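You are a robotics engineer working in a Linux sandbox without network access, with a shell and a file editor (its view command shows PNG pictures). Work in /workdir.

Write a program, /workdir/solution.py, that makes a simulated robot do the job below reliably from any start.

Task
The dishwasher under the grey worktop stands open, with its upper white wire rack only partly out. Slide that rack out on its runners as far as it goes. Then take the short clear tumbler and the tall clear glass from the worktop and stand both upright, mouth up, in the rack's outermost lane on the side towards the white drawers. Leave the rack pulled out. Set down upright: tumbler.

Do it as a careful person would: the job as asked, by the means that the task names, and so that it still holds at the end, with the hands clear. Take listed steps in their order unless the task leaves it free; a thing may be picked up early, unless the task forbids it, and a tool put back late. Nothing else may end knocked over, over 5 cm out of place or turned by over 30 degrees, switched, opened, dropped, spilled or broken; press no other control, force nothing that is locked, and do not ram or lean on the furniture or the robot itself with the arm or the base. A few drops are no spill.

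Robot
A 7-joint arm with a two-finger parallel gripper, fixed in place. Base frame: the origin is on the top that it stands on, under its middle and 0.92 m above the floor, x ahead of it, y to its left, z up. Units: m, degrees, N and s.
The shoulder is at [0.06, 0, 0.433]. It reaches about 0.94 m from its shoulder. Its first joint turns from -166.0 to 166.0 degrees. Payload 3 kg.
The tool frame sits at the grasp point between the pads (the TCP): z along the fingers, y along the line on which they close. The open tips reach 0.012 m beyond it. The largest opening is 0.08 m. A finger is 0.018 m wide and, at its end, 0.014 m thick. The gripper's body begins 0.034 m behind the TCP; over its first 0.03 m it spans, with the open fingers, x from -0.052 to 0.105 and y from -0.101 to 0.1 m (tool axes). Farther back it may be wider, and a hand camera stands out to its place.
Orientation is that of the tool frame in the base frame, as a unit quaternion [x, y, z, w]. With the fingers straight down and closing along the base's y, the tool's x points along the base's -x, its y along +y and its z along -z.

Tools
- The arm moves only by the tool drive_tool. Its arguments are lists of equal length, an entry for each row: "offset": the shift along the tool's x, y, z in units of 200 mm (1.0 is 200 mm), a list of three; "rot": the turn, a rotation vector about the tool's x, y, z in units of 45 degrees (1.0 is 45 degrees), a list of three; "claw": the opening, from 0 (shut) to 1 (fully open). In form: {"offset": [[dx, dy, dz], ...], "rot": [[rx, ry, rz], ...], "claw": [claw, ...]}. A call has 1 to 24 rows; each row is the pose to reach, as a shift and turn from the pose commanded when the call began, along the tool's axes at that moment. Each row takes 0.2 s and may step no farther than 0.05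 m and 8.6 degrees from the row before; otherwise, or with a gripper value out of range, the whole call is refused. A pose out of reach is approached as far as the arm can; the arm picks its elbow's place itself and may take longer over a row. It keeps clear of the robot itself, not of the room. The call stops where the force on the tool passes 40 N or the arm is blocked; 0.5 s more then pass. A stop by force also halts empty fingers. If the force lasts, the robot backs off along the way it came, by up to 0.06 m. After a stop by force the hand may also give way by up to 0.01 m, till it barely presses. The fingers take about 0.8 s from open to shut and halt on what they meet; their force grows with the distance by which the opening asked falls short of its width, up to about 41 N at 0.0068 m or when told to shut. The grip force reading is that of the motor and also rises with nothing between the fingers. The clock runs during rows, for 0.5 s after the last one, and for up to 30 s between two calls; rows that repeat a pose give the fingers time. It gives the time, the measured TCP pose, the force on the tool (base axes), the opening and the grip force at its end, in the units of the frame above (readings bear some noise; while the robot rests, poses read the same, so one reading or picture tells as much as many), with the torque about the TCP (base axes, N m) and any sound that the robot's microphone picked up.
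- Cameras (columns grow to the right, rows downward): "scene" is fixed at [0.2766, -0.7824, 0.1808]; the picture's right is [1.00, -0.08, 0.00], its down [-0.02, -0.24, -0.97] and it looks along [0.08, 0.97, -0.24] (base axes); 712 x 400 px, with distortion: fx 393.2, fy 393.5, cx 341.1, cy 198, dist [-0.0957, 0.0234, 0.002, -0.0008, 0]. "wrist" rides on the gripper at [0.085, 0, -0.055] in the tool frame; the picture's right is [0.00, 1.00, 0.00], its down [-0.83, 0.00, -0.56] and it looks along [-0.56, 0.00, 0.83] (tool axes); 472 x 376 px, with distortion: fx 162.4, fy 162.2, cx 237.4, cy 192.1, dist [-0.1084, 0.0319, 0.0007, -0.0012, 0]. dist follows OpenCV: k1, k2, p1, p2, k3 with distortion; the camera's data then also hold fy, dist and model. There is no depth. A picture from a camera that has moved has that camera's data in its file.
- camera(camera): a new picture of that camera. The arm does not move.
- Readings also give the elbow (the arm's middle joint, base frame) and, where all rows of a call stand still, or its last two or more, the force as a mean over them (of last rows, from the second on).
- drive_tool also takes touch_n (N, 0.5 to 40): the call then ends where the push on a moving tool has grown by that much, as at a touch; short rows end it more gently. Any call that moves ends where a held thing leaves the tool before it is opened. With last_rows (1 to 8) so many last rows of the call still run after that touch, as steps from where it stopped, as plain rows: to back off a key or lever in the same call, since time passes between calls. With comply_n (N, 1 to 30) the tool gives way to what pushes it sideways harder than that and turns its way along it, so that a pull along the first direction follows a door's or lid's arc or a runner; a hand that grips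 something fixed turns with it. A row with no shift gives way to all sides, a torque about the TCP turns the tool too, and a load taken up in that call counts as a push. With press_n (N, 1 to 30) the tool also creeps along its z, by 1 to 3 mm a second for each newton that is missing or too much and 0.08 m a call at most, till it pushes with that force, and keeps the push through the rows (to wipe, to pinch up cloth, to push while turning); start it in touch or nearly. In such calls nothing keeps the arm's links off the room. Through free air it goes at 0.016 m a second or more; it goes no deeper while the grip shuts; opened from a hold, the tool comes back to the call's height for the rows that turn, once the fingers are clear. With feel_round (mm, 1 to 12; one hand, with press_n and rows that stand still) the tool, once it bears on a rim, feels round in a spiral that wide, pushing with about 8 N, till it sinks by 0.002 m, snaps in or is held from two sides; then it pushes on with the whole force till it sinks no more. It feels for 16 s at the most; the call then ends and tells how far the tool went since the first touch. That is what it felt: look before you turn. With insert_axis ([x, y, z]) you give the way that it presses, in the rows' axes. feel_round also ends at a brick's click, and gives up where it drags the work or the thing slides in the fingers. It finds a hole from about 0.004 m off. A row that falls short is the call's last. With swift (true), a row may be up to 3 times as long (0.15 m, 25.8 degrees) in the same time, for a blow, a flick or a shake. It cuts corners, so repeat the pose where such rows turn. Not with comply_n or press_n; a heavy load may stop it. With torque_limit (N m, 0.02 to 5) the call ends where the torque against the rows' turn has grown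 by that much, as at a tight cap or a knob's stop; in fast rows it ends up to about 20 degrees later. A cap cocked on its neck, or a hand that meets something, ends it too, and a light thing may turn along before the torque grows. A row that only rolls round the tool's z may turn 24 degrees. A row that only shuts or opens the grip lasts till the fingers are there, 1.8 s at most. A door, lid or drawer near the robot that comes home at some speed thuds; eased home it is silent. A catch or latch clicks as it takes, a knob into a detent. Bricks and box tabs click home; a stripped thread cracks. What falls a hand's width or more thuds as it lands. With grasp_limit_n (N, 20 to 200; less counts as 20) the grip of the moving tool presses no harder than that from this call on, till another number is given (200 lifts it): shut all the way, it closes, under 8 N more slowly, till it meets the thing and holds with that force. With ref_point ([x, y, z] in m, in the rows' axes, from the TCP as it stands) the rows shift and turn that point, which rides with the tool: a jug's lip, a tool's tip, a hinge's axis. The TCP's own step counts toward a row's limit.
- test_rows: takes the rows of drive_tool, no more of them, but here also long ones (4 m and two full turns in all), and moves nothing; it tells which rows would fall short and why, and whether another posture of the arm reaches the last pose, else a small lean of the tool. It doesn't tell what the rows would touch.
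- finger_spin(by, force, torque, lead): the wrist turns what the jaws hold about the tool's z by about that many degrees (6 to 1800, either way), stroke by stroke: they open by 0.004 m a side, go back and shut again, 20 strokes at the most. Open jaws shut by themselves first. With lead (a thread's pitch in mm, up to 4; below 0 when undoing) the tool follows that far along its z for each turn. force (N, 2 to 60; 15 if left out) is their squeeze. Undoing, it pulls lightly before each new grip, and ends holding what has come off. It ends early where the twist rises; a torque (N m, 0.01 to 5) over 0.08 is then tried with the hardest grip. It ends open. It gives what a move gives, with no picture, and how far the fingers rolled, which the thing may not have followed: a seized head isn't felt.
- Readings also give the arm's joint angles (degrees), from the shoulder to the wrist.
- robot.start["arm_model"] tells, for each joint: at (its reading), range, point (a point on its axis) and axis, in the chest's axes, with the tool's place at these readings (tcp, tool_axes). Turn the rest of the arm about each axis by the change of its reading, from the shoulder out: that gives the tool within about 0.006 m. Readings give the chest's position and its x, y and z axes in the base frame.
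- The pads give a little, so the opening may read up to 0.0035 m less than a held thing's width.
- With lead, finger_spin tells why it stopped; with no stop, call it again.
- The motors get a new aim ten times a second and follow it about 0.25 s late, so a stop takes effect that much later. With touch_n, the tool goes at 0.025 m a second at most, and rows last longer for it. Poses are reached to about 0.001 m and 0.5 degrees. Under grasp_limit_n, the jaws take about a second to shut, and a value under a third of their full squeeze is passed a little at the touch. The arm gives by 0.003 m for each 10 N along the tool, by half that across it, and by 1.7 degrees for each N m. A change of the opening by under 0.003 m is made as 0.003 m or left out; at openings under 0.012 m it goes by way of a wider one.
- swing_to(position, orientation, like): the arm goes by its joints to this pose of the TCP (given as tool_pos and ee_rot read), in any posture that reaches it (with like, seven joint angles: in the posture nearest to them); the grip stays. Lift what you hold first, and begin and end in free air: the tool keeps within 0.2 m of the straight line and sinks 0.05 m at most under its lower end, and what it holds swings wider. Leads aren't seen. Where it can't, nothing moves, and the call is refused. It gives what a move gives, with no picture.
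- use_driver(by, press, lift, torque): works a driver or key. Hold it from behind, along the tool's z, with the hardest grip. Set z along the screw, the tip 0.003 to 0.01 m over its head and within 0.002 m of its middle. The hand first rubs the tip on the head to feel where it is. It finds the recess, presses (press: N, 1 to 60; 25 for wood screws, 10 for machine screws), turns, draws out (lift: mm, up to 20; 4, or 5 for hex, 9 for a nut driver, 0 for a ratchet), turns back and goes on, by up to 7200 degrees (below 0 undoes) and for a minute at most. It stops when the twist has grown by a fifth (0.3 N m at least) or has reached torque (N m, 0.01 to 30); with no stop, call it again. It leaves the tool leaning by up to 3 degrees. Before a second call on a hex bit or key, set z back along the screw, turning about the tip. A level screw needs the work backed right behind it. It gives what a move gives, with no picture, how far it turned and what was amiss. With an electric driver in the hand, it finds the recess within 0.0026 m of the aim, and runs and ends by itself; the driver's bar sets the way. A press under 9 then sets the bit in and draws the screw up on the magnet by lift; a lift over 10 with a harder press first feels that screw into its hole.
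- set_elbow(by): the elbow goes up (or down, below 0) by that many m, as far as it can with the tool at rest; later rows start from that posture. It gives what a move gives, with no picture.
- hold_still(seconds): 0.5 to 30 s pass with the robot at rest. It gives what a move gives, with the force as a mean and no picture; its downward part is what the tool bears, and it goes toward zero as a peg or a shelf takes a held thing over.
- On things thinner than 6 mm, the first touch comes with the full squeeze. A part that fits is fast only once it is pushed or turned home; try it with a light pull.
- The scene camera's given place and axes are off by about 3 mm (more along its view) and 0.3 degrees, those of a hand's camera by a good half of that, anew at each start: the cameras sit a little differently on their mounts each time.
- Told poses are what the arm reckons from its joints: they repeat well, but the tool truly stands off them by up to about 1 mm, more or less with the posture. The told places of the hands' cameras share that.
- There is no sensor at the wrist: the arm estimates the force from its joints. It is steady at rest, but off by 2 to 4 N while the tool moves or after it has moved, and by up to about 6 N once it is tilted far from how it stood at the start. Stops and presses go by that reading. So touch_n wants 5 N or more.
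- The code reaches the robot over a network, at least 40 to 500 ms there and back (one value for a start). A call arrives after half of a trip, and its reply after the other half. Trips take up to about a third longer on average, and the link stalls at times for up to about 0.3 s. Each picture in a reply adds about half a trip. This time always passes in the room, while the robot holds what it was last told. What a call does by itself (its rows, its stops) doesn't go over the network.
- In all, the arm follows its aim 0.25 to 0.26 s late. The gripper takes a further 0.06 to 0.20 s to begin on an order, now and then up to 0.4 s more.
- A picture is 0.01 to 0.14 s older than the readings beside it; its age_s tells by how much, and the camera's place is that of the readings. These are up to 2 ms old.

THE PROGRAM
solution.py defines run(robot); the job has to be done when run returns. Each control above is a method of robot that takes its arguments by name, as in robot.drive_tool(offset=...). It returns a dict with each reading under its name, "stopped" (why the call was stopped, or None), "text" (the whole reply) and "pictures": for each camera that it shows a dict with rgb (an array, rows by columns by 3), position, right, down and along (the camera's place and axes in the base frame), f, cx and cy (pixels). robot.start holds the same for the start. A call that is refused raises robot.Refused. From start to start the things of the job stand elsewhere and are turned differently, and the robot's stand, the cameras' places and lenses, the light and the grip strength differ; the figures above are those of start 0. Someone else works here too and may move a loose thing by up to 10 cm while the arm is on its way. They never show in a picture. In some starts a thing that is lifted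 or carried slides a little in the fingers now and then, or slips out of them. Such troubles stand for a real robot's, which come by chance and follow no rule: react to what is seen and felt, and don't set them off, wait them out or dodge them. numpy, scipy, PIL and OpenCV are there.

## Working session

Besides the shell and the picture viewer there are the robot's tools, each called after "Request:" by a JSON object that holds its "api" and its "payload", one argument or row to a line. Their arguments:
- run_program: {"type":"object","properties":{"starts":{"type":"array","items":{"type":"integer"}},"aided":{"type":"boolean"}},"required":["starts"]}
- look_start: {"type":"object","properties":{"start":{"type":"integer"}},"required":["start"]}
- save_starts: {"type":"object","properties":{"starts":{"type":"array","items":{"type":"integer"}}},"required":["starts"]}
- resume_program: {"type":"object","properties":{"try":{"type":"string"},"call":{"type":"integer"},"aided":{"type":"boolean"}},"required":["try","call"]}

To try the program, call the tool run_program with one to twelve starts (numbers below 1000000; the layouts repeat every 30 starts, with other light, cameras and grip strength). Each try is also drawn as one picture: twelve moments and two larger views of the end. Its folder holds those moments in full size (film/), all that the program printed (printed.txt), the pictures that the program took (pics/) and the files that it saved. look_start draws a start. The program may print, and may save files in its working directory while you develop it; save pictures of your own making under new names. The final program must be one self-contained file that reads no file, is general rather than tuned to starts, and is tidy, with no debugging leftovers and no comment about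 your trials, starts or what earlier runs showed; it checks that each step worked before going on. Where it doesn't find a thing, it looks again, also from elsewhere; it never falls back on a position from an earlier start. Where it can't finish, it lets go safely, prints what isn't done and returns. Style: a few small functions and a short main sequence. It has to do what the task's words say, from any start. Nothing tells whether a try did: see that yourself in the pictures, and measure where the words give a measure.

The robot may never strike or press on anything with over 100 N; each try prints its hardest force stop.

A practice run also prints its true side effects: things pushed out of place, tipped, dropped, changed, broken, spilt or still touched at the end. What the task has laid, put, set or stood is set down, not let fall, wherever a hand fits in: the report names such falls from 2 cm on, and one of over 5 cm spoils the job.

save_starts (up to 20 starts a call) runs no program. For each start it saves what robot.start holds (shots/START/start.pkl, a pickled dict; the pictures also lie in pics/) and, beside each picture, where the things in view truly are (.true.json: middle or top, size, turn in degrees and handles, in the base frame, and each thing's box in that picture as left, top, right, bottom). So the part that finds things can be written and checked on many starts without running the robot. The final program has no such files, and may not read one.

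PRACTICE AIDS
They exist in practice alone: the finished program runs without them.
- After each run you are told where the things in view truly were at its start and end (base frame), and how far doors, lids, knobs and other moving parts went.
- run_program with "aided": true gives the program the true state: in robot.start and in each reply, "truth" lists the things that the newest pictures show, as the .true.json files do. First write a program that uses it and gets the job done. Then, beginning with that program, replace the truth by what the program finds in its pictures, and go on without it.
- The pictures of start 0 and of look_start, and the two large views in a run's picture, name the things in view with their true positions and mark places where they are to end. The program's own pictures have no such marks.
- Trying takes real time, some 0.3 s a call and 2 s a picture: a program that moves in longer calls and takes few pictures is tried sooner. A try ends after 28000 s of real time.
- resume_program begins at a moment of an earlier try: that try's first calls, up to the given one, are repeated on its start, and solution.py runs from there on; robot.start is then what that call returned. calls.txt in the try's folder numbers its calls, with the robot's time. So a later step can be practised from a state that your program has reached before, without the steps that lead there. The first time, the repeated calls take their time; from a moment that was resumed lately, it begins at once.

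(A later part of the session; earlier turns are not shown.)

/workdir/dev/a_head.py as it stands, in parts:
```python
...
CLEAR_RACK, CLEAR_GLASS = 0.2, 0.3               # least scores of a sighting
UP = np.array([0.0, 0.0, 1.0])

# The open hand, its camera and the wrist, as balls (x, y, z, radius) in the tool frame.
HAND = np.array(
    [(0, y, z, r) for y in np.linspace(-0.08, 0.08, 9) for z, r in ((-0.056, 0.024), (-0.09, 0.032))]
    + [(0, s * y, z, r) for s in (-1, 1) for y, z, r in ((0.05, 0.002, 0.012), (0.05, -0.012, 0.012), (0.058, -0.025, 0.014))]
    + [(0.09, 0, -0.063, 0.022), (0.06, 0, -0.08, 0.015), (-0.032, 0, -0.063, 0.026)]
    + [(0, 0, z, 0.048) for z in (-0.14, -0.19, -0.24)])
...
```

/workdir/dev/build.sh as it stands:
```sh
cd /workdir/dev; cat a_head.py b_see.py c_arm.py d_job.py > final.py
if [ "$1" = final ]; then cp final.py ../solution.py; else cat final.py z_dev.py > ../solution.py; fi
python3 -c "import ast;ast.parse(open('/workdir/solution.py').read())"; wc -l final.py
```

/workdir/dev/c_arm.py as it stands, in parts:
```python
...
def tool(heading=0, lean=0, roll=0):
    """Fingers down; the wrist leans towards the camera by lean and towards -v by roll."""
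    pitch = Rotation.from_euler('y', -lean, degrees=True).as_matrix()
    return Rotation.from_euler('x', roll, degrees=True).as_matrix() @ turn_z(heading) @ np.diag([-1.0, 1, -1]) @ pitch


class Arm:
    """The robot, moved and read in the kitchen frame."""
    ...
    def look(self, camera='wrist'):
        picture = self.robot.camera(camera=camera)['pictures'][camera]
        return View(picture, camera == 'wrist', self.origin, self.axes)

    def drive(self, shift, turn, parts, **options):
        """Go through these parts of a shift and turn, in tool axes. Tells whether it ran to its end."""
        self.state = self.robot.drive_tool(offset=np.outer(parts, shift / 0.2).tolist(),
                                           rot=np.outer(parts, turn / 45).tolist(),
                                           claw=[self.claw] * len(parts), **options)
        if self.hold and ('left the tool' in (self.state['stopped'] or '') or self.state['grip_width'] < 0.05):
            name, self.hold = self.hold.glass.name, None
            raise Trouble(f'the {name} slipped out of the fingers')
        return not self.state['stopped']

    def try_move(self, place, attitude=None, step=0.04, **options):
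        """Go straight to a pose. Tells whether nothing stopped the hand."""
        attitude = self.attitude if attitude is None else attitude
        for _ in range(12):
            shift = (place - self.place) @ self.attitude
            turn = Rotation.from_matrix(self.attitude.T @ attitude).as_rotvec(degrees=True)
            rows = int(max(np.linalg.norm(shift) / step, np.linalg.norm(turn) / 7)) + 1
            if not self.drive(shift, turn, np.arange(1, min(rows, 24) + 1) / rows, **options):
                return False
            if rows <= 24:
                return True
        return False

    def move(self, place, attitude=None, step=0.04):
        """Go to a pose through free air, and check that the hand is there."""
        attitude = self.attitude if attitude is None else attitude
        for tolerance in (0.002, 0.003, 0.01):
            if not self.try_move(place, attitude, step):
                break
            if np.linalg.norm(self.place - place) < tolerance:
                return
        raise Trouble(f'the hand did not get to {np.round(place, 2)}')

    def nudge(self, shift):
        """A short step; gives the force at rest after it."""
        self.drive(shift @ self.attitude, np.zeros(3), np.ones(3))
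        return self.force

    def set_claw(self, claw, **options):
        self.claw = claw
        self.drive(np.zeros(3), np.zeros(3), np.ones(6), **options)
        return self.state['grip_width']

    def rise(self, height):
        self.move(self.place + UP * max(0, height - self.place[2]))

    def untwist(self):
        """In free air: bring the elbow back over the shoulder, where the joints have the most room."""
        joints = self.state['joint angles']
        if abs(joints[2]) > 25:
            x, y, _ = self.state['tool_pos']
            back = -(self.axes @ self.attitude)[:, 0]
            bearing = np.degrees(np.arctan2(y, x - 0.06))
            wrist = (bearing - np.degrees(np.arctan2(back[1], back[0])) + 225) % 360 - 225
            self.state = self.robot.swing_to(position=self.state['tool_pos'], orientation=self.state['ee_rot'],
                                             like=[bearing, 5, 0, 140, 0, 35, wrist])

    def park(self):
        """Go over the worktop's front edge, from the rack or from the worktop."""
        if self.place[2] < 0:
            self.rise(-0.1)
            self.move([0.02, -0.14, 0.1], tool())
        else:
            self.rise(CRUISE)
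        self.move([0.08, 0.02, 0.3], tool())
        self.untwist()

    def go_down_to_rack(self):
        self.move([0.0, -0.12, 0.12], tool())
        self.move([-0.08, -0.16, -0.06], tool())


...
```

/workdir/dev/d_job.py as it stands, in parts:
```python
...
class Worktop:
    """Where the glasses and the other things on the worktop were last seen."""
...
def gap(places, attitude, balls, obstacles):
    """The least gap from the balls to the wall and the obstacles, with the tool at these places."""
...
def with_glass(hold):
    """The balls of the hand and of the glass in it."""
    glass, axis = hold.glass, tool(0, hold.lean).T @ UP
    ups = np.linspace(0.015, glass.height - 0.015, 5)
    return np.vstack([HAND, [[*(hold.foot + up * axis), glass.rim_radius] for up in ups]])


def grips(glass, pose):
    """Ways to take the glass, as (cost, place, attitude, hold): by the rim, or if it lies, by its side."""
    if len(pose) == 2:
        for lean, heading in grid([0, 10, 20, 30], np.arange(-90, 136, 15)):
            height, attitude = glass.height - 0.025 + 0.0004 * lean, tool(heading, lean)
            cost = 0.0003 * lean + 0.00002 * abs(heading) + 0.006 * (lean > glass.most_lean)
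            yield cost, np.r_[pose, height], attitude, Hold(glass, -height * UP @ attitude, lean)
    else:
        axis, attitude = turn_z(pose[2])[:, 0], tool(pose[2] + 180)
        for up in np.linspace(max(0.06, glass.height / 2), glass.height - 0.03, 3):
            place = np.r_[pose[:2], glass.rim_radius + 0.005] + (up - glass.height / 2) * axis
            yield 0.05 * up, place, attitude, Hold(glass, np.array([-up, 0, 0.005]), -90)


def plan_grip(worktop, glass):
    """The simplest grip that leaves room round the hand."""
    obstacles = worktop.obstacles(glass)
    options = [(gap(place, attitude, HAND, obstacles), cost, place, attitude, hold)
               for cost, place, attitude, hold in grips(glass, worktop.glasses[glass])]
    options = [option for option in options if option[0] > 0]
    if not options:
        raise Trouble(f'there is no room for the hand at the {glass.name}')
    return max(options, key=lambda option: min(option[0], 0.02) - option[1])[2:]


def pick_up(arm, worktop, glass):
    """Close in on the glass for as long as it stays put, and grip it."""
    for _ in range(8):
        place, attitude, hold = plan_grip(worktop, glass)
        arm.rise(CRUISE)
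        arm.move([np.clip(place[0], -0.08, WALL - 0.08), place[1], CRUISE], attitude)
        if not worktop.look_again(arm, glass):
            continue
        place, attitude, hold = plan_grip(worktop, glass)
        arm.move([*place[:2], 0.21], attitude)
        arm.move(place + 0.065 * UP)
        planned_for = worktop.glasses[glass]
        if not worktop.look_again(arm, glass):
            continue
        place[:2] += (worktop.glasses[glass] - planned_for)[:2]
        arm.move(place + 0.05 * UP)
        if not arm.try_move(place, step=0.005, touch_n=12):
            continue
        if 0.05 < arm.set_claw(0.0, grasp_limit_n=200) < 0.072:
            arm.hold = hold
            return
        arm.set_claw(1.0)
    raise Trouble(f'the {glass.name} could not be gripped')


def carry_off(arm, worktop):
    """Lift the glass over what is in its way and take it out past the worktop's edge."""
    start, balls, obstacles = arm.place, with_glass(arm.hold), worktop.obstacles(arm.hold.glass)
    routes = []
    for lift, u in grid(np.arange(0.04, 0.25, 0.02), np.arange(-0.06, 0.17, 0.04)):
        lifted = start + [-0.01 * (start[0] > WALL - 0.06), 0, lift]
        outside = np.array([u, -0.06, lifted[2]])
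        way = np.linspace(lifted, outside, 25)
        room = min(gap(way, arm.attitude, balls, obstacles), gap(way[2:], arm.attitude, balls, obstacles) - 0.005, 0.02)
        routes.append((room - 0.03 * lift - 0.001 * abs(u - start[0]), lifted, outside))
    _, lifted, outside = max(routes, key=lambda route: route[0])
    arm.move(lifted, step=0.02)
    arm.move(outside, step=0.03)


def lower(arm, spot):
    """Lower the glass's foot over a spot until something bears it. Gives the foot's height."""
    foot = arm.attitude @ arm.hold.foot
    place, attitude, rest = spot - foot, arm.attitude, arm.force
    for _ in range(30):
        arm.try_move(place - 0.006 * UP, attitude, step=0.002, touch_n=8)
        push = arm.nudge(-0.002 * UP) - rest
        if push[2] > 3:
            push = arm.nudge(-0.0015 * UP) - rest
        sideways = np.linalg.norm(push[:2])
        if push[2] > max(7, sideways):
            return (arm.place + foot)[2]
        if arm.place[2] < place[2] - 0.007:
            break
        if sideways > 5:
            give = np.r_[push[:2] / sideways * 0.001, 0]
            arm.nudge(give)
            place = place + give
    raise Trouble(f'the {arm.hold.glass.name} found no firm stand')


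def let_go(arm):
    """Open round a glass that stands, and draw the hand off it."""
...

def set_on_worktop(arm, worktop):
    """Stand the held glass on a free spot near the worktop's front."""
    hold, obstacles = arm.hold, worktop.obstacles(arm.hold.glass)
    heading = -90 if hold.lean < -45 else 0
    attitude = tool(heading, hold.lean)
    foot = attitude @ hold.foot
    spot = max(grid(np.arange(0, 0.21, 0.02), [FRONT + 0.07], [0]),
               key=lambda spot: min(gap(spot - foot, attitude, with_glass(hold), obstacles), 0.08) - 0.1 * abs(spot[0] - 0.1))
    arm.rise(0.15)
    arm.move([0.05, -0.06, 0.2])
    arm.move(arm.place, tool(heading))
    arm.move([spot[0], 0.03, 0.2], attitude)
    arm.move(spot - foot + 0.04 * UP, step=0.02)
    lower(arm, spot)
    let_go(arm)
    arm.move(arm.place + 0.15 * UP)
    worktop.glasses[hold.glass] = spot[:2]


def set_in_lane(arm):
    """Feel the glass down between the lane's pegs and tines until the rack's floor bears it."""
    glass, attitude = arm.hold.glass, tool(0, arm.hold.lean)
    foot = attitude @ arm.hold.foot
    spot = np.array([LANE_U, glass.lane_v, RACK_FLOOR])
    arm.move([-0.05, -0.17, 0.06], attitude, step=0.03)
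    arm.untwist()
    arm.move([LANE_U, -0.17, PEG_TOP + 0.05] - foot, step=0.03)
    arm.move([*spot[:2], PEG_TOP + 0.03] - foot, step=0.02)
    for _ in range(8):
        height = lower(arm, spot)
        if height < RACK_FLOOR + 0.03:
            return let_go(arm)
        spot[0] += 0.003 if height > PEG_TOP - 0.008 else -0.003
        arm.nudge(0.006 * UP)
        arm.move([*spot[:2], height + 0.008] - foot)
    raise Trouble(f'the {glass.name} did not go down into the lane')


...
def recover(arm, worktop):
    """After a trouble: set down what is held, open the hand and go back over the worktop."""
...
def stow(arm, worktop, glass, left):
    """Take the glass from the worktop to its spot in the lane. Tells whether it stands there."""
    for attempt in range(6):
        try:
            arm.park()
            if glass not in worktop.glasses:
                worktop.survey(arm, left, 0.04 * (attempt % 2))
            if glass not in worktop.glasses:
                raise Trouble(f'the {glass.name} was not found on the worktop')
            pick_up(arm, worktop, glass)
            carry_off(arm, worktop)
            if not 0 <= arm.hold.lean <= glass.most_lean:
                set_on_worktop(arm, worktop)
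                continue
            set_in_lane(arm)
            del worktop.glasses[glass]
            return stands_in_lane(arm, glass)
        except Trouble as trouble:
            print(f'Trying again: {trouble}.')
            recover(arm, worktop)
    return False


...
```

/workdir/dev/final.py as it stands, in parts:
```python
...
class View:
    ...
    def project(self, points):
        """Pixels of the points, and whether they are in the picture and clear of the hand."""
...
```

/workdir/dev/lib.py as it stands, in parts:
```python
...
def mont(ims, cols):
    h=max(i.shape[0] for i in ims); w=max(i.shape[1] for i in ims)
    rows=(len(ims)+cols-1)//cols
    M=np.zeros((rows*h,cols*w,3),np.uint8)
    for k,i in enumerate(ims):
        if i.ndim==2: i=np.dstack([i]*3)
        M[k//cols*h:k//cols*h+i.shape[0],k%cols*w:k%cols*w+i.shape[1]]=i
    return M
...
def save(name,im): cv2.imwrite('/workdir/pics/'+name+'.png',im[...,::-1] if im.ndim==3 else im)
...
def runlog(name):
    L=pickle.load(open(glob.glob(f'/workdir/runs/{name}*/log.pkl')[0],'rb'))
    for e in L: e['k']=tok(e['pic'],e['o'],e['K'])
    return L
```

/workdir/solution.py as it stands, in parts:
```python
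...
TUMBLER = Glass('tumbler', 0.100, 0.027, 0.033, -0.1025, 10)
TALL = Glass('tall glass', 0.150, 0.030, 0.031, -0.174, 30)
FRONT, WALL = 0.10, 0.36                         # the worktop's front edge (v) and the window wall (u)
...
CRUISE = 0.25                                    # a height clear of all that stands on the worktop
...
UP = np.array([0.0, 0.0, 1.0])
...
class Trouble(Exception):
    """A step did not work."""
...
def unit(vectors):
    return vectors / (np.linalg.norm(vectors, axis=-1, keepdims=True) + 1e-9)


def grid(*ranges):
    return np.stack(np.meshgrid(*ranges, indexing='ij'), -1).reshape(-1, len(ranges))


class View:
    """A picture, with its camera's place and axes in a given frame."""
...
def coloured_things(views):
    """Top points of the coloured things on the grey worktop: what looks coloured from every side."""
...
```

View /workdir/pics/a.png

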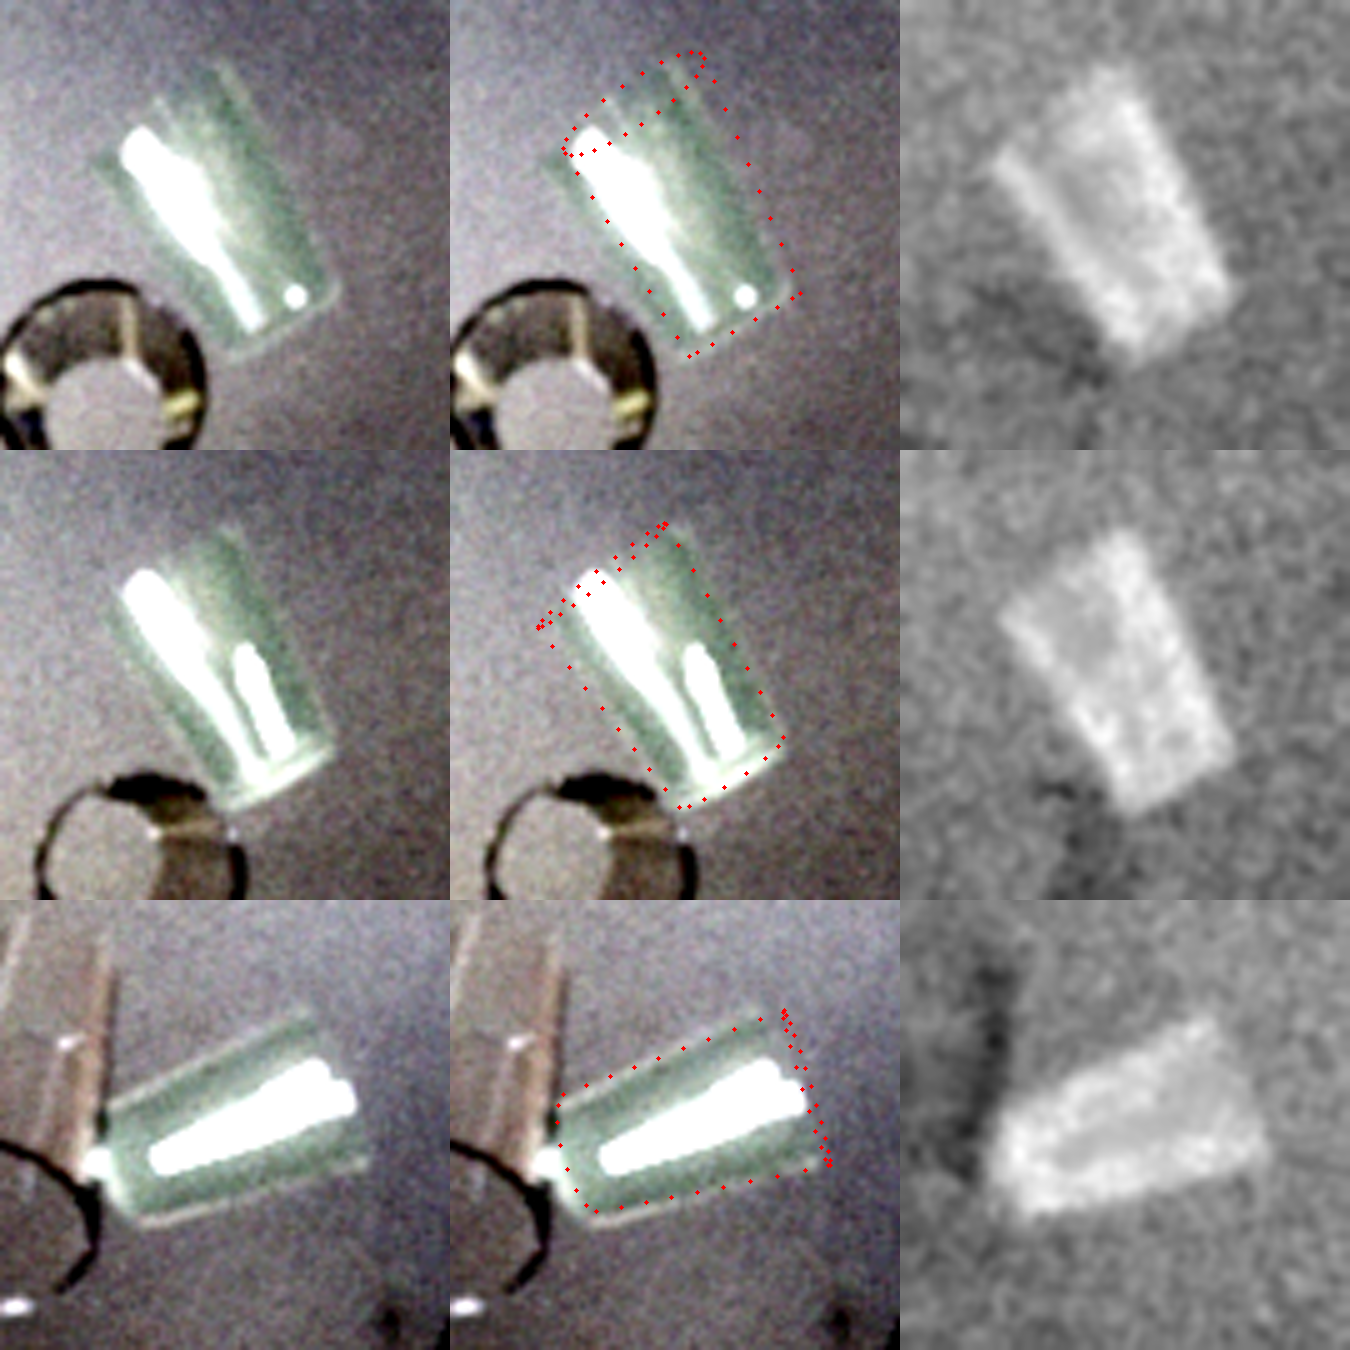

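```bash
cd /workdir/dev; python3 - <<'E'
s=open('c_arm.py').read()
a=s.index("    def move(self, place"); b=s.index("    def nudge(")
s=s[:a]+'''    def move(self, place, attitude=None, step=0.04):
        """Go to a pose through free air, and check that the hand is there."""
        attitude = self.attitude if attitude is None else attitude
        for tolerance in (0.002, 0.003, 0.01):
            if not self.try_move(place, attitude, step):
                break
            if np.linalg.norm(self.place - place) < tolerance:
                return
        if min(place[2], self.place[2]) < CRUISE - 0.01:
            raise Trouble(f'the hand did not get to {np.round(place, 2)}')
        self.swing(place, attitude)

    def swing(self, place, attitude):
        """Go by the joints to a pose high in free air, with the elbow over the shoulder."""
        place, attitude = self.origin + self.axes @ place, self.axes @ attitude
        bearing = np.degrees(np.arctan2(place[1], place[0] - 0.06))
        heading = np.degrees(np.arctan2(-attitude[0, 1], attitude[1, 1]))
        like = [bearing, 15, 0, 130, 0, 35, (bearing - heading + 225) % 360 - 225]
        try:
            self.note(self.robot.swing_to(position=place.tolist(), like=like,
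                                          orientation=Rotation.from_matrix(attitude).as_quat().tolist()))
        except self.robot.Refused:
            raise Trouble('the arm cannot reach a pose that it needs') from None
        if np.linalg.norm(self.state['tool_pos'] - place) > 0.01:
            raise Trouble('the arm was stopped in a swing')

'''+s[b:]
a=s.index("    def drive(self"); b=s.index("    def try_move(")
s=s[:a]+'''    def note(self, state):
        """Take in the readings after a motion, and check that what was held still is."""
        self.state = state
        if self.hold and ('left the tool' in (state['stopped'] or '') or state['grip_width'] < 0.05):
            name, self.hold = self.hold.glass.name, None
            raise Trouble(f'the {name} slipped out of the fingers')

    def drive(self, shift, turn, parts, **options):
        """Go through these parts of a shift and turn, in tool axes. Tells whether it ran to its end."""
        self.note(self.robot.drive_tool(offset=np.outer(parts, shift / 0.2).tolist(),
                                        rot=np.outer(parts, turn / 45).tolist(),
                                        claw=[self.claw] * len(parts), **options))
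        return not self.state['stopped']

'''+s[b:]
a=s.index("    def rise(self"); b=s.index("    def go_down_to_rack(")
s=s[:a]+'''    def rise(self, height):
        if self.place[2] < height - 0.005:
            self.move([*self.place[:2], height])

    def untwist(self):
        if abs(self.state['joint angles'][2]) > 35:
            self.swing(self.place, self.attitude)

    def turn_over(self, place, attitude):
        """Take an attitude high over a place, or as near to it as leaves room to turn."""
        over = np.r_[np.clip(place[:2], [0.02, 0], [0.16, 0.55]), 0.3]
        self.rise(CRUISE)
        self.move(over)
        self.swing(over, attitude)

    def park(self):
        """Go over the worktop's front edge, from the rack or from the worktop."""
        if self.place[2] < 0:
            self.rise(-0.1)
            self.move([0.02, -0.14, 0.1], tool())
            self.move([0.08, 0.02, 0.3])
        elif (self.attitude * tool()).sum() < 2.7:
            self.turn_over(self.place, tool())
        self.rise(CRUISE)
        self.move([0.08, 0.02, 0.3], tool())
        self.untwist()

'''+s[b:]
open('c_arm.py','w').write(s)

s=open('d_job.py').read()
s=s.replace("np.arange(-90, 136, 15)","np.arange(-30, 136, 15)")
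a=s.index("def pick_up("); b=s.index("def lower(")
s=s[:a]+'''def go_over(arm, place, attitude):
    """Go to where the camera has a good view of what is at this place."""
    if (arm.attitude * attitude).sum() < 2.3:
        arm.turn_over(place, attitude)
    arm.rise(CRUISE)
    arm.move([np.clip(place[0], -0.08, WALL - 0.08), place[1], CRUISE], attitude)


def pick_up(arm, worktop, glass):
    """Close in on the glass for as long as it stays put, and grip it."""
    for _ in range(8):
        go_over(arm, *plan_grip(worktop, glass)[:2])
        if not worktop.look_again(arm, glass):
            continue
        place, attitude, hold = plan_grip(worktop, glass)
        if (arm.attitude * attitude).sum() < 2.9:
            go_over(arm, place, attitude)
        arm.move([*place[:2], 0.21], attitude)
        arm.move(place + 0.065 * UP)
        planned_for = worktop.glasses[glass]
        if not worktop.look_again(arm, glass):
            continue
        place[:2] += (worktop.glasses[glass] - planned_for)[:2]
        arm.move(place + 0.05 * UP)
        if not arm.try_move(place, step=0.005, touch_n=12):
            continue
        if 0.05 < arm.set_claw(0.0, grasp_limit_n=200) < 0.072:
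            arm.hold = hold
            return
        arm.set_claw(1.0)
    raise Trouble(f'the {glass.name} could not be gripped')


def carry_off(arm, worktop):
    """Carry the glass out past the worktop's edge: low, and round things rather than over them."""
    start, balls, obstacles = arm.place, with_glass(arm.hold), worktop.obstacles(arm.hold.glass)
    off_wall = start - [0.01 * (start[0] > WALL - 0.06), 0, 0]
    best = None
    for lift in np.arange(0.03, 0.25, 0.03):
        first = off_wall + lift * UP
        needed = min(0.02, gap(first, arm.attitude, balls, obstacles) - 0.002)
        for u, back in grid(np.arange(-0.06, 0.21, 0.04), [0, 0.08, 0.16]):
            route = [first, np.array([u, start[1] - back, first[2]]), np.array([min(u, 0.16), -0.06, first[2]])]
            way = np.vstack([np.linspace(a, b, 15) for a, b in zip(route, route[1:])])
            room = min(gap(way, arm.attitude, balls, obstacles), needed)
            value = room - needed - 0.002 * np.linalg.norm(np.diff(route, axis=0), axis=1).sum()
            if best is None or value > best[0]:
                best = value, route
        if best[0] > -0.003:
            break
    for place in best[1]:
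        arm.move(place, step=0.025)


'''+s[b:]
a=s.index("def set_on_worktop("); b=s.index("def set_in_lane(")
s=s[:a]+'''def set_on_worktop(arm, worktop):
    """Stand the held glass on a free spot near the worktop's front; one held by its side is righted."""
    hold, obstacles = arm.hold, worktop.obstacles(arm.hold.glass)
    heading = -90 if hold.lean < -45 else 0
    attitude = tool(heading, hold.lean)
    foot = attitude @ hold.foot
    spot = max(grid(np.arange(0, 0.21, 0.02), [FRONT + 0.07], [0]),
               key=lambda spot: min(gap(spot - foot, attitude, with_glass(hold), obstacles), 0.08) - 0.1 * abs(spot[0] - 0.1))
    if heading:
        arm.turn_over(arm.place, tool(heading))
    else:
        arm.rise(0.2)
    arm.move([spot[0], 0.14, 0.3 if heading else 0.2], tool(heading))
    arm.move([spot[0], 0.17, 0.25], attitude)
    arm.move(spot - foot + 0.03 * UP, step=0.02)
    lower(arm, spot)
    let_go(arm)
    arm.rise(CRUISE)
    arm.move([spot[0], 0.1, 0.3], tool(heading))
    worktop.glasses[hold.glass] = spot[:2]


'''+s[b:]
s=s.replace("""            carry_off(arm, worktop)
            if not 0 <= arm.hold.lean <= glass.most_lean:
                set_on_worktop(arm, worktop)
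                continue
""","""            if not 0 <= arm.hold.lean <= glass.most_lean:
                set_on_worktop(arm, worktop)
                continue
            carry_off(arm, worktop)
""")
open('d_job.py','w').write(s)
E
cat > r1.py <<'E'

def _run(robot):
    L = pickle.load(open('/workdir/runs/011_start16/log.pkl', 'rb'))
    arm, worktop = Arm(robot), Worktop(); arm.origin, arm.axes = L[-1]['o'], L[-1]['K']
    worktop.views = [View(e['pic'], True, e['o'], e['K']) for e in L if 66 < e['n'] < 76]
    worktop.things = coloured_things(worktop.views)
    worktop.glasses = {TUMBLER: np.array([-0.116, 0.265, 211.]), TALL: np.array([-0.036, 0.214])}
    la = Worktop.look_again
    def look_again(self, arm, glass):
        if len(self.glasses[glass]) == 3: arm.look(); return True
        return la(self, arm, glass)
    Worktop.look_again = look_again
    print(stow(arm, worktop, TUMBLER, [TUMBLER, TALL]), stow(arm, worktop, TALL, [TALL]))
E
sh build.sh; cat r1.py >> ../solution.py
```

```text
740 final.py
```

Request:
{"api": "resume_program", "payload": {
  "try": "011_start16",
  "call": 66,
  "aided": true
}}

```text
start 16: the program ran to its end; ended at 200 s after 60 calls; force stops 0; side effects: own tumbler tipped; own tumbler was dropped, not set down; picture: runs/012_start16/film.png
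truly, at the start (base frame, m): upper dishwasher rack middle [-0.028, 0.442, -0.32], slid to 0.18 (shut 0.0, open 0.44); plain tumbler middle [-0.107, 0.401, 0.05], turned -178.0 degrees; tall glass middle [-0.014, 0.408, 0.075], turned 75.0 degrees; dishwasher water valve middle [0.303, 0.728, 0.109], turned to 180.0 degrees (shut 0.0, open 180.0)
truly, at the end (base frame, m): upper dishwasher rack middle [0.232, 0.442, -0.32], slid to 0.44 (shut 0.0, open 0.44); plain tumbler middle [-0.064, 0.327, 0.03], turned -145.0 degrees; upper rack glass lane top [0.23, 0.252, -0.346], turned 90.0 degrees; tall glass middle [-0.013, 0.407, 0.075], turned 77.0 degrees
truly, parts that move: upper dishwasher rack slides from 0 (shut) to 440 (open) mm: 180 at the start, 180 to 440 on the way, 440 at the end; dishwasher water valve turns from 0 (shut) to 180 (open) degrees: 180 at the start, 180 to 180 on the way, 180 at the end; upper spray arm turns from 0 (shut) to 360 (open) degrees: 0 at the start, 0 to 0 on the way, -0 at the end; detergent flap turns from 0 (shut) to 100 (open) degrees: -0 at the start, -0 to -0 on the way, -0 at the end; dishwasher door turns from 0 (shut) to 88 (open) degrees: 49 at the start, 49 to 49 on the way, 49 at the end; bottle pull-out drawer slides from 0 (shut) to 420 (open) mm: 0 at the start, 0 to 0 on the way, 0 at the end
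Trying again: there is no room for the hand at the tumbler.
Trying again: the hand did not get to [-0.21  0.14  0.21].
Trying again: the hand did not get to [-0.17  0.14  0.25].
Trying again: the hand did not get to [-0.17  0.14  0.25].
Trying again: the hand did not get to [-0.17  0.14  0.25].
Trying again: the hand did not get to [-0.17  0.14  0.25].
Trying again: the hand did not get to [-0.17  0.14  0.25].
Trying again: the hand did not get to [-0.17  0.14  0.25].
Trying again: the hand did not get to [-0.17  0.14  0.25].
Trying again: the hand did not get to [-0.17  0.14  0.25].
Trying again: the hand did not get to [-0.17  0.14  0.25].
Trying again: the hand did not get to [-0.17  0.14  0.25].
False False
```

```bash
cd /workdir; grep -v CAM runs/012_start16/trace.txt | cut -c1-260 | sed -n '1,32p'
```

```text
1 _run>park t 112.8 [0.0802 0.0205 0.3008] F [ 0.9 -0.8 -0.4] w 0.08 0.1 [ 86   9  -9 129   2  43 -14]  
2 recover>set_claw t 114.8 [0.0801 0.0205 0.3007] F [ 0.7 -0.8 -0.5] w 0.08 0.1 [ 86   9  -9 129   2  43 -14]  
3 _run>park t 115.8 [0.0804 0.0204 0.2997] F [ 0.6 -0.4  0.2] w 0.08 0.1 [ 86   9  -9 128   2  43 -14]  
4 _run>survey t 117.5 [0.009  0.18   0.3202] F [ 0.8 -0.2 -0.2] w 0.08 0.0 [ 93   4   1 129   2  67   3]  
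6 _run>survey t 120.6 [0.0121 0.5199 0.3191] F [ 0.7  0.6 -1. ] w 0.08 0.1 [118  24   9 101   8  72  33]  
7 _run>survey t 121.6 [0.0099 0.5197 0.3202] F [ 0.2  0.1 -0.5] w 0.08 0.1 [118  23   9 102   9  72  33]  
9 _run>survey t 123.7 [0.1601 0.5207 0.32  ] F [-0.5  0.1 -0.4] w 0.08 0.1 [108  36  18  84 -12  61  38]  
11 _run>survey t 127.4 [0.1598 0.18   0.3202] F [ 1.3  0.1 -0.7] w 0.08 0.1 [ 79  17  15 114  -6  50   7]  
   fit survey find_standing [0.2992 0.672 ] 0.2
   fit survey find_standing [-0.0352  0.2126] 0.39
   fit survey find_standing [-0.0352  0.2126] 0.39
   fit survey find_standing [0.2992 0.672 ] 0.2
   plan tumbler [ -0.212   0.146 276.   ] lean -90 hd 96 gap 0.055
13 go_over>turn_over t 139.6 [0.0209 0.1361 0.3005] F [ 0.   0.3 -0.6] w 0.08 0.0 [ 73  -3  16 143   1  39  -2]  
14 turn_over>swing t 143.5 [0.02   0.1363 0.3002] F [ 1.6  0.1 -0.3] w 0.08 0.0 [ 74  -3  16 143   1  39 -98]  
15 pick_up>go_over t 145.0 [-0.0801  0.1353  0.2498] F [ 0.8 -0.1 -1.3] w 0.08 0.0 [  75  -11   16  163    6   28 -101]  
   plan tumbler [ -0.212   0.146 276.   ] lean -90 hd 96 gap 0.055
17 _run>pick_up t 147.6 [-0.1656  0.1363  0.2235] F [ 0.9 -0.6 -1.1] w 0.08 0.1 [  42  -32   65  174   57   35 -134]  
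18 _run>pick_up t 148.6 [-0.1655  0.1364  0.2235] F [ 0.9 -0.7 -0.9] w 0.08 0.1 [  42  -32   65  174   57   35 -134]  
19 _run>pick_up t 149.6 [-0.1655  0.1364  0.2235] F [ 0.8 -0.7 -0.9] w 0.08 0.1 [  42  -32   65  174   57   35 -134]  
20 recover>set_claw t 151.6 [-0.1655  0.1364  0.2235] F [ 1.  -0.8 -0.9] w 0.08 0.0 [  42  -32   65  174   57   35 -134]  
21 turn_over>rise t 152.5 [-0.1656  0.1362  0.2254] F [ 0.8  0.2 -1.3] w 0.08 0.1 [  42  -32   65  174   57   35 -134]  
22 turn_over>rise t 153.4 [-0.1656  0.1363  0.2254] F [ 0.8  0.2 -1.1] w 0.08 0.0 [  42  -32   65  174   57   35 -134]  
23 turn_over>rise t 154.4 [-0.1656  0.1363  0.2254] F [ 0.6  0.2 -1.1] w 0.08 0.0 [  42  -32   65  174   57   35 -134]  
24 recover>set_claw t 156.3 [-0.1656  0.1363  0.2254] F [ 0.9  0.3 -1.1] w 0.08 0.1 [  42  -32   65  174   57   35 -134]  
25 turn_over>rise t 157.3 [-0.1656  0.1363  0.2254] F [ 0.8  0.3 -1.2] w 0.08 0.2 [  42  -32   65  174   57   35 -134]  
26 turn_over>rise t 158.2 [-0.1656  0.1363  0.2254] F [ 0.8  0.2 -1.1] w 0.08 0.0 [  42  -32   65  174   57   35 -134]  
27 turn_over>rise t 159.1 [-0.1656  0.1363  0.2254] F [ 0.8  0.3 -1.1] w 0.08 0.1 [  42  -32   65  174   57   35 -134]  
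28 recover>set_claw t 161.1 [-0.1656  0.1363  0.2254] F [ 0.8  0.4 -1.2] w 0.08 0.0 [  42  -32   65  174   57   35 -134]  
29 turn_over>rise t 162.0 [-0.1656  0.1363  0.2254] F [ 0.9  0.4 -1.1] w 0.08 0.0 [  42  -32   65  174   57   35 -134]  
30 turn_over>rise t 163.0 [-0.1656  0.1363  0.2254] F [ 0.8  0.3 -1.2] w 0.08 0.0 [  42  -32   65  174   57   35 -134]  
31 turn_over>rise t 163.9 [-0.1656  0.1363  0.2254] F [ 0.7  0.4 -1.2] w 0.08 0.2 [  42  -32   65  174   57   35 -134]  
```

```bash
cd /workdir/dev; python3 - <<'E'
s=open('c_arm.py').read()
s=s.replace('''    def rise(self, height):
        if self.place[2] < height - 0.005:
            self.move([*self.place[:2], height])
''','''    def above(self, place, height):
        """The point at this height over a place, moved outwards if the arm cannot fold that far."""
        shoulder = ((SHOULDER - self.origin) @ self.axes)[:2]
        out = place[:2] - shoulder
        return np.r_[shoulder + unit(out) * max(np.linalg.norm(out), 0.32), height]

    def rise(self, height):
        if self.place[2] < height - 0.005:
            self.move(self.above(self.place, height))
''')
s=s.replace("np.arctan2(place[1], place[0] - 0.06)","np.arctan2(place[1], place[0] - SHOULDER[0])")
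s=s.replace("over = np.r_[np.clip(place[:2], [0.02, 0], [0.16, 0.55]), 0.3]","over = np.r_[np.clip(place[:2], [0.06, 0], [0.16, 0.55]), 0.3]")
open('c_arm.py','w').write(s)
s=open('a_head.py').read()
s=s.replace("UP = np.array([0.0, 0.0, 1.0])\n","UP = np.array([0.0, 0.0, 1.0])\nSHOULDER = np.array([0.06, 0.0, 0.433])          # in the base frame\n")
open('a_head.py','w').write(s)
s=open('d_job.py').read()
s=s.replace("arm.move([np.clip(place[0], -0.08, WALL - 0.08), place[1], CRUISE], attitude)","arm.move(arm.above(np.minimum(place, [WALL - 0.08, 1, 1]), CRUISE), attitude)")
s=s.replace("arm.move([*place[:2], 0.21], attitude)","arm.move(arm.above(place, 0.21), attitude)")
a=s.index("def plan_grip("); b=s.index("def go_over(")
s=s[:a]+'''def roomy_grips(worktop, glass):
    """The grips that leave room round the hand, as (merit, place, attitude, hold)."""
    obstacles = worktop.obstacles(glass)
    gaps = ((gap(grip[1], grip[2], HAND, obstacles), grip) for grip in grips(glass, worktop.glasses[glass]))
    return [(min(room, 0.02) - cost, *grip) for room, (cost, *grip) in gaps if room > 0]


def plan_grip(worktop, glass):
    options = roomy_grips(worktop, glass)
    if not options:
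        raise Trouble(f'there is no room for the hand at the {glass.name}')
    return max(options, key=lambda option: option[0])[1:]


'''+s[b:]
s=s.replace("with_glass(hold), obstacles), 0.08) - 0.1 * abs(spot[0] - 0.1))","with_glass(hold), obstacles), 0.12) - 0.1 * abs(spot[0] - 0.1))")
s=s.replace("""            pick_up(arm, worktop, glass)
            if not 0 <= arm.hold.lean <= glass.most_lean:
""","""            in_the_way = [] if roomy_grips(worktop, glass) else [each for each in worktop.glasses if each != glass]
            pick_up(arm, worktop, (in_the_way or [glass])[0])
            if in_the_way or not 0 <= arm.hold.lean <= glass.most_lean:
""")
s=s.replace("for attempt in range(6):","for attempt in range(8):")
open('d_job.py','w').write(s)
s=open('r1.py').read()
s=s.replace("    print(stow(","    def recover(*a): raise SystemExit\n    globals()['recover'] = recover\n    print(stow(")
s=s.replace("raise SystemExit","raise RuntimeError")
open('r1.py','w').write(s)
E
sh build.sh; cat r1.py >> ../solution.py
```

```text
751 final.py
```

Request:
{"api": "resume_program", "payload": {
  "try": "011_start16",
  "call": 66,
  "aided": true
}}

```text
start 16: the program crashed; ended at 129 s after 12 calls; force stops 0; side effects: own tumbler tipped; own tumbler was dropped, not set down; picture: runs/013_start16/film.png
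truly, at the start (base frame, m): upper dishwasher rack middle [-0.028, 0.442, -0.32], slid to 0.18 (shut 0.0, open 0.44); plain tumbler middle [-0.107, 0.401, 0.05], turned -178.0 degrees; tall glass middle [-0.014, 0.408, 0.075], turned 75.0 degrees; dishwasher water valve middle [0.303, 0.728, 0.109], turned to 180.0 degrees (shut 0.0, open 180.0)
truly, at the end (base frame, m): upper dishwasher rack middle [0.232, 0.442, -0.32], slid to 0.44 (shut 0.0, open 0.44); plain tumbler middle [-0.064, 0.327, 0.03], turned -145.0 degrees; upper rack glass lane top [0.23, 0.252, -0.346], turned 90.0 degrees; tall glass middle [0.055, 0.526, 0.075], turned 76.0 degrees; dishwasher water valve middle [0.303, 0.728, 0.109], turned to 180.0 degrees (shut 0.0, open 180.0); blue slotted block middle [-0.334, 0.562, 0.093], turned 93.0 degrees
truly, parts that move: upper dishwasher rack slides from 0 (shut) to 440 (open) mm: 180 at the start, 180 to 440 on the way, 440 at the end; dishwasher water valve turns from 0 (shut) to 180 (open) degrees: 180 at the start, 180 to 180 on the way, 180 at the end
Trying again: the tall glass slipped out of the fingers.
Traceback (most recent call last):
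  File "solution.py", line 726, in stow
    set_on_worktop(arm, worktop)
    ~~~~~~~~~~~~~~^^^^^^^^^^^^^^
  File "solution.py", line 665, in set_on_worktop
    arm.move([spot[0], 0.14, 0.3 if heading else 0.2], tool(heading))
    ~~~~~~~~^^^^^^^^^^^^^^^^^^^^^^^^^^^^^^^^^^^^^^^^^^^^^^^^^^^^^^^^^
  File "solution.py", line 318, in move
    if not self.try_move(place, attitude, step):
           ~~~~~~~~~~~~~^^^^^^^^^^^^^^^^^^^^^^^
  File "solution.py", line 308, in try_move
    if not self.drive(shift, turn, np.arange(1, min(rows, 24) + 1) / rows, **options):
           ~~~~~~~~~~^^^^^^^^^^^^^^^^^^^^^^^^^^^^^^^^^^^^^^^^^^^^^^^^^^^^^^^^^^^^^^^^
  File "solution.py", line 296, in drive
    self.note(self.robot.drive_tool(offset=np.outer(parts, shift / 0.2).tolist(),
    ~~~~~~~~~^^^^^^^^^^^^^^^^^^^^^^^^^^^^^^^^^^^^^^^^^^^^^^^^^^^^^^^^^^^^^^^^^^^^
  File "solution.py", line 292, in note
    raise Trouble(f'the {name} slipped out of the fingers')
<run_path>.Trouble: the tall glass slipped out of the fingers

During handling of the above exception, another exception occurred:

Traceback (most recent call last):
  File "solution.py", line 798, in run
    try: _run(spy)
         ~~~~^^^^^
  File "solution.py", line 814, in _run
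    print(stow(arm, worktop, TUMBLER, [TUMBLER, TALL]), stow(arm, worktop, TALL, [TALL]))
          ~~~~^^^^^^^^^^^^^^^^^^^^^^^^^^^^^^^^^^^^^^^^
  File "solution.py", line 734, in stow
    recover(arm, worktop)
    ~~~~~~~^^^^^^^^^^^^^^
  File "solution.py", line 812, in recover
    def recover(*a): raise RuntimeError
                     ^^^^^^^^^^^^^^^^^^
RuntimeError
```

```bash
cd /workdir; grep -v CAM runs/013_start16/trace.txt | cut -c1-260 | tail -8
```

```text
5 _run>pick_up t 118.1 [-0.039   0.2154  0.2099] F [0.2 0.1 0.1] w 0.08 0.1 [ 95   4   5 154  -1  22  11]  
6 _run>pick_up t 119.0 [-0.0392  0.2137  0.1897] F [ 1.2 -0.5 -0.7] w 0.08 0.0 [ 95   8   5 154  -2  18  12]  
   fit look_again find_standing [-0.0366  0.2128] 0.47
8 _run>pick_up t 121.2 [-0.0369  0.2131  0.175 ] F [ 1.2 -0.1 -1.4] w 0.08 0.0 [ 95  11   4 153  -3  16  12]  
9 _run>pick_up t 124.1 [-0.0366  0.2132  0.125 ] F [1.4 0.5 0.1] w 0.08 0.1 [ 96  20   2 151  -6   8  14]  
10 pick_up>set_claw t 126.3 [-0.0367  0.2124  0.1252] F [ 1.1 -0.3 -0.3] w 0.0634 39.7 [ 96  20   2 151  -6   8  14]  
11 set_on_worktop>rise t 127.4 [-0.0373  0.2125  0.1999] F [ 0.8 -1.4 -4.3] w 0.0634 40.2 [ 92   6   7 154  -2  20  11] inhand [ 0.3  0.7 49.9] tilt 1 
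12 _run>set_on_worktop t 129.3 [0.1009 0.1394 0.1998] F [-0.  -0.3 -0.6] w 0.005 0.0 [ 88  22   2 128  -2  30   1] inhand [ 19.    9.1 124.8] tilt 1 stopped in row 4: the held thing left the tool; the commanded pose is 
```

```bash
cd /workdir/dev; cat > t5.py <<'E'
from lib import *
exec(open('final.py').read())
ims=[]
for r in ('005_start11','006_start11'):
  try: L=runlog(r)
  except Exception as x: print(x); continue
  for e in L:
    t=[t for t in e['truth'] if t['name']=='tall glass' and t['tilt']>45]
    if not t: continue
    v=View(e['pic'],True,e['o'],e['K']); P=(t[0]['centre']-e['o'])@e['K']; c,seen=v.project(P); c=c.round().astype(int); print(r,e['tag'],P,t[0]['yaw'],c,seen)
    if not seen: continue
    rgb=np.pad(v.rgb,((75,75),(75,75),(0,0)),mode='edge')[c[1]:c[1]+150,c[0]:c[0]+150]; lg=np.log(rgb+12); gr=lg[...,1]-(lg[...,0]+lg[...,2])/2
    up=lambda a:cv2.resize(np.clip(a,0,255).astype(np.uint8),None,fx=3,fy=3,interpolation=cv2.INTER_CUBIC)
    ims+=[up(128+500*(lg-np.median(lg,axis=(0,1)))),up(128+2500*cv2.GaussianBlur(gr-np.median(gr),(0,0),1))]
save('a',mont(ims[:8],4))
E
python3 t5.py
```

```text
005_start11 carry tall glass [-0.034  0.287  0.031] 173.0 [364 127] True
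005_start11 over tall glass [-0.034  0.287  0.031] 173.0 [4805 4759] False
005_start11 down tall glass [-0.034  0.287  0.031] 173.0 [4805 4759] False
005_start11 left tall glass [-0.034  0.287  0.031] 173.0 [4805 4759] False
005_start11 check tall glass [-0.034  0.287  0.031] 173.0 [2848 2044] False
005_start11 end [-0.034  0.287  0.031] 173.0 [374 153] True
006_start11  [-0.017  0.283  0.031] -180.0 [169 140] True
```

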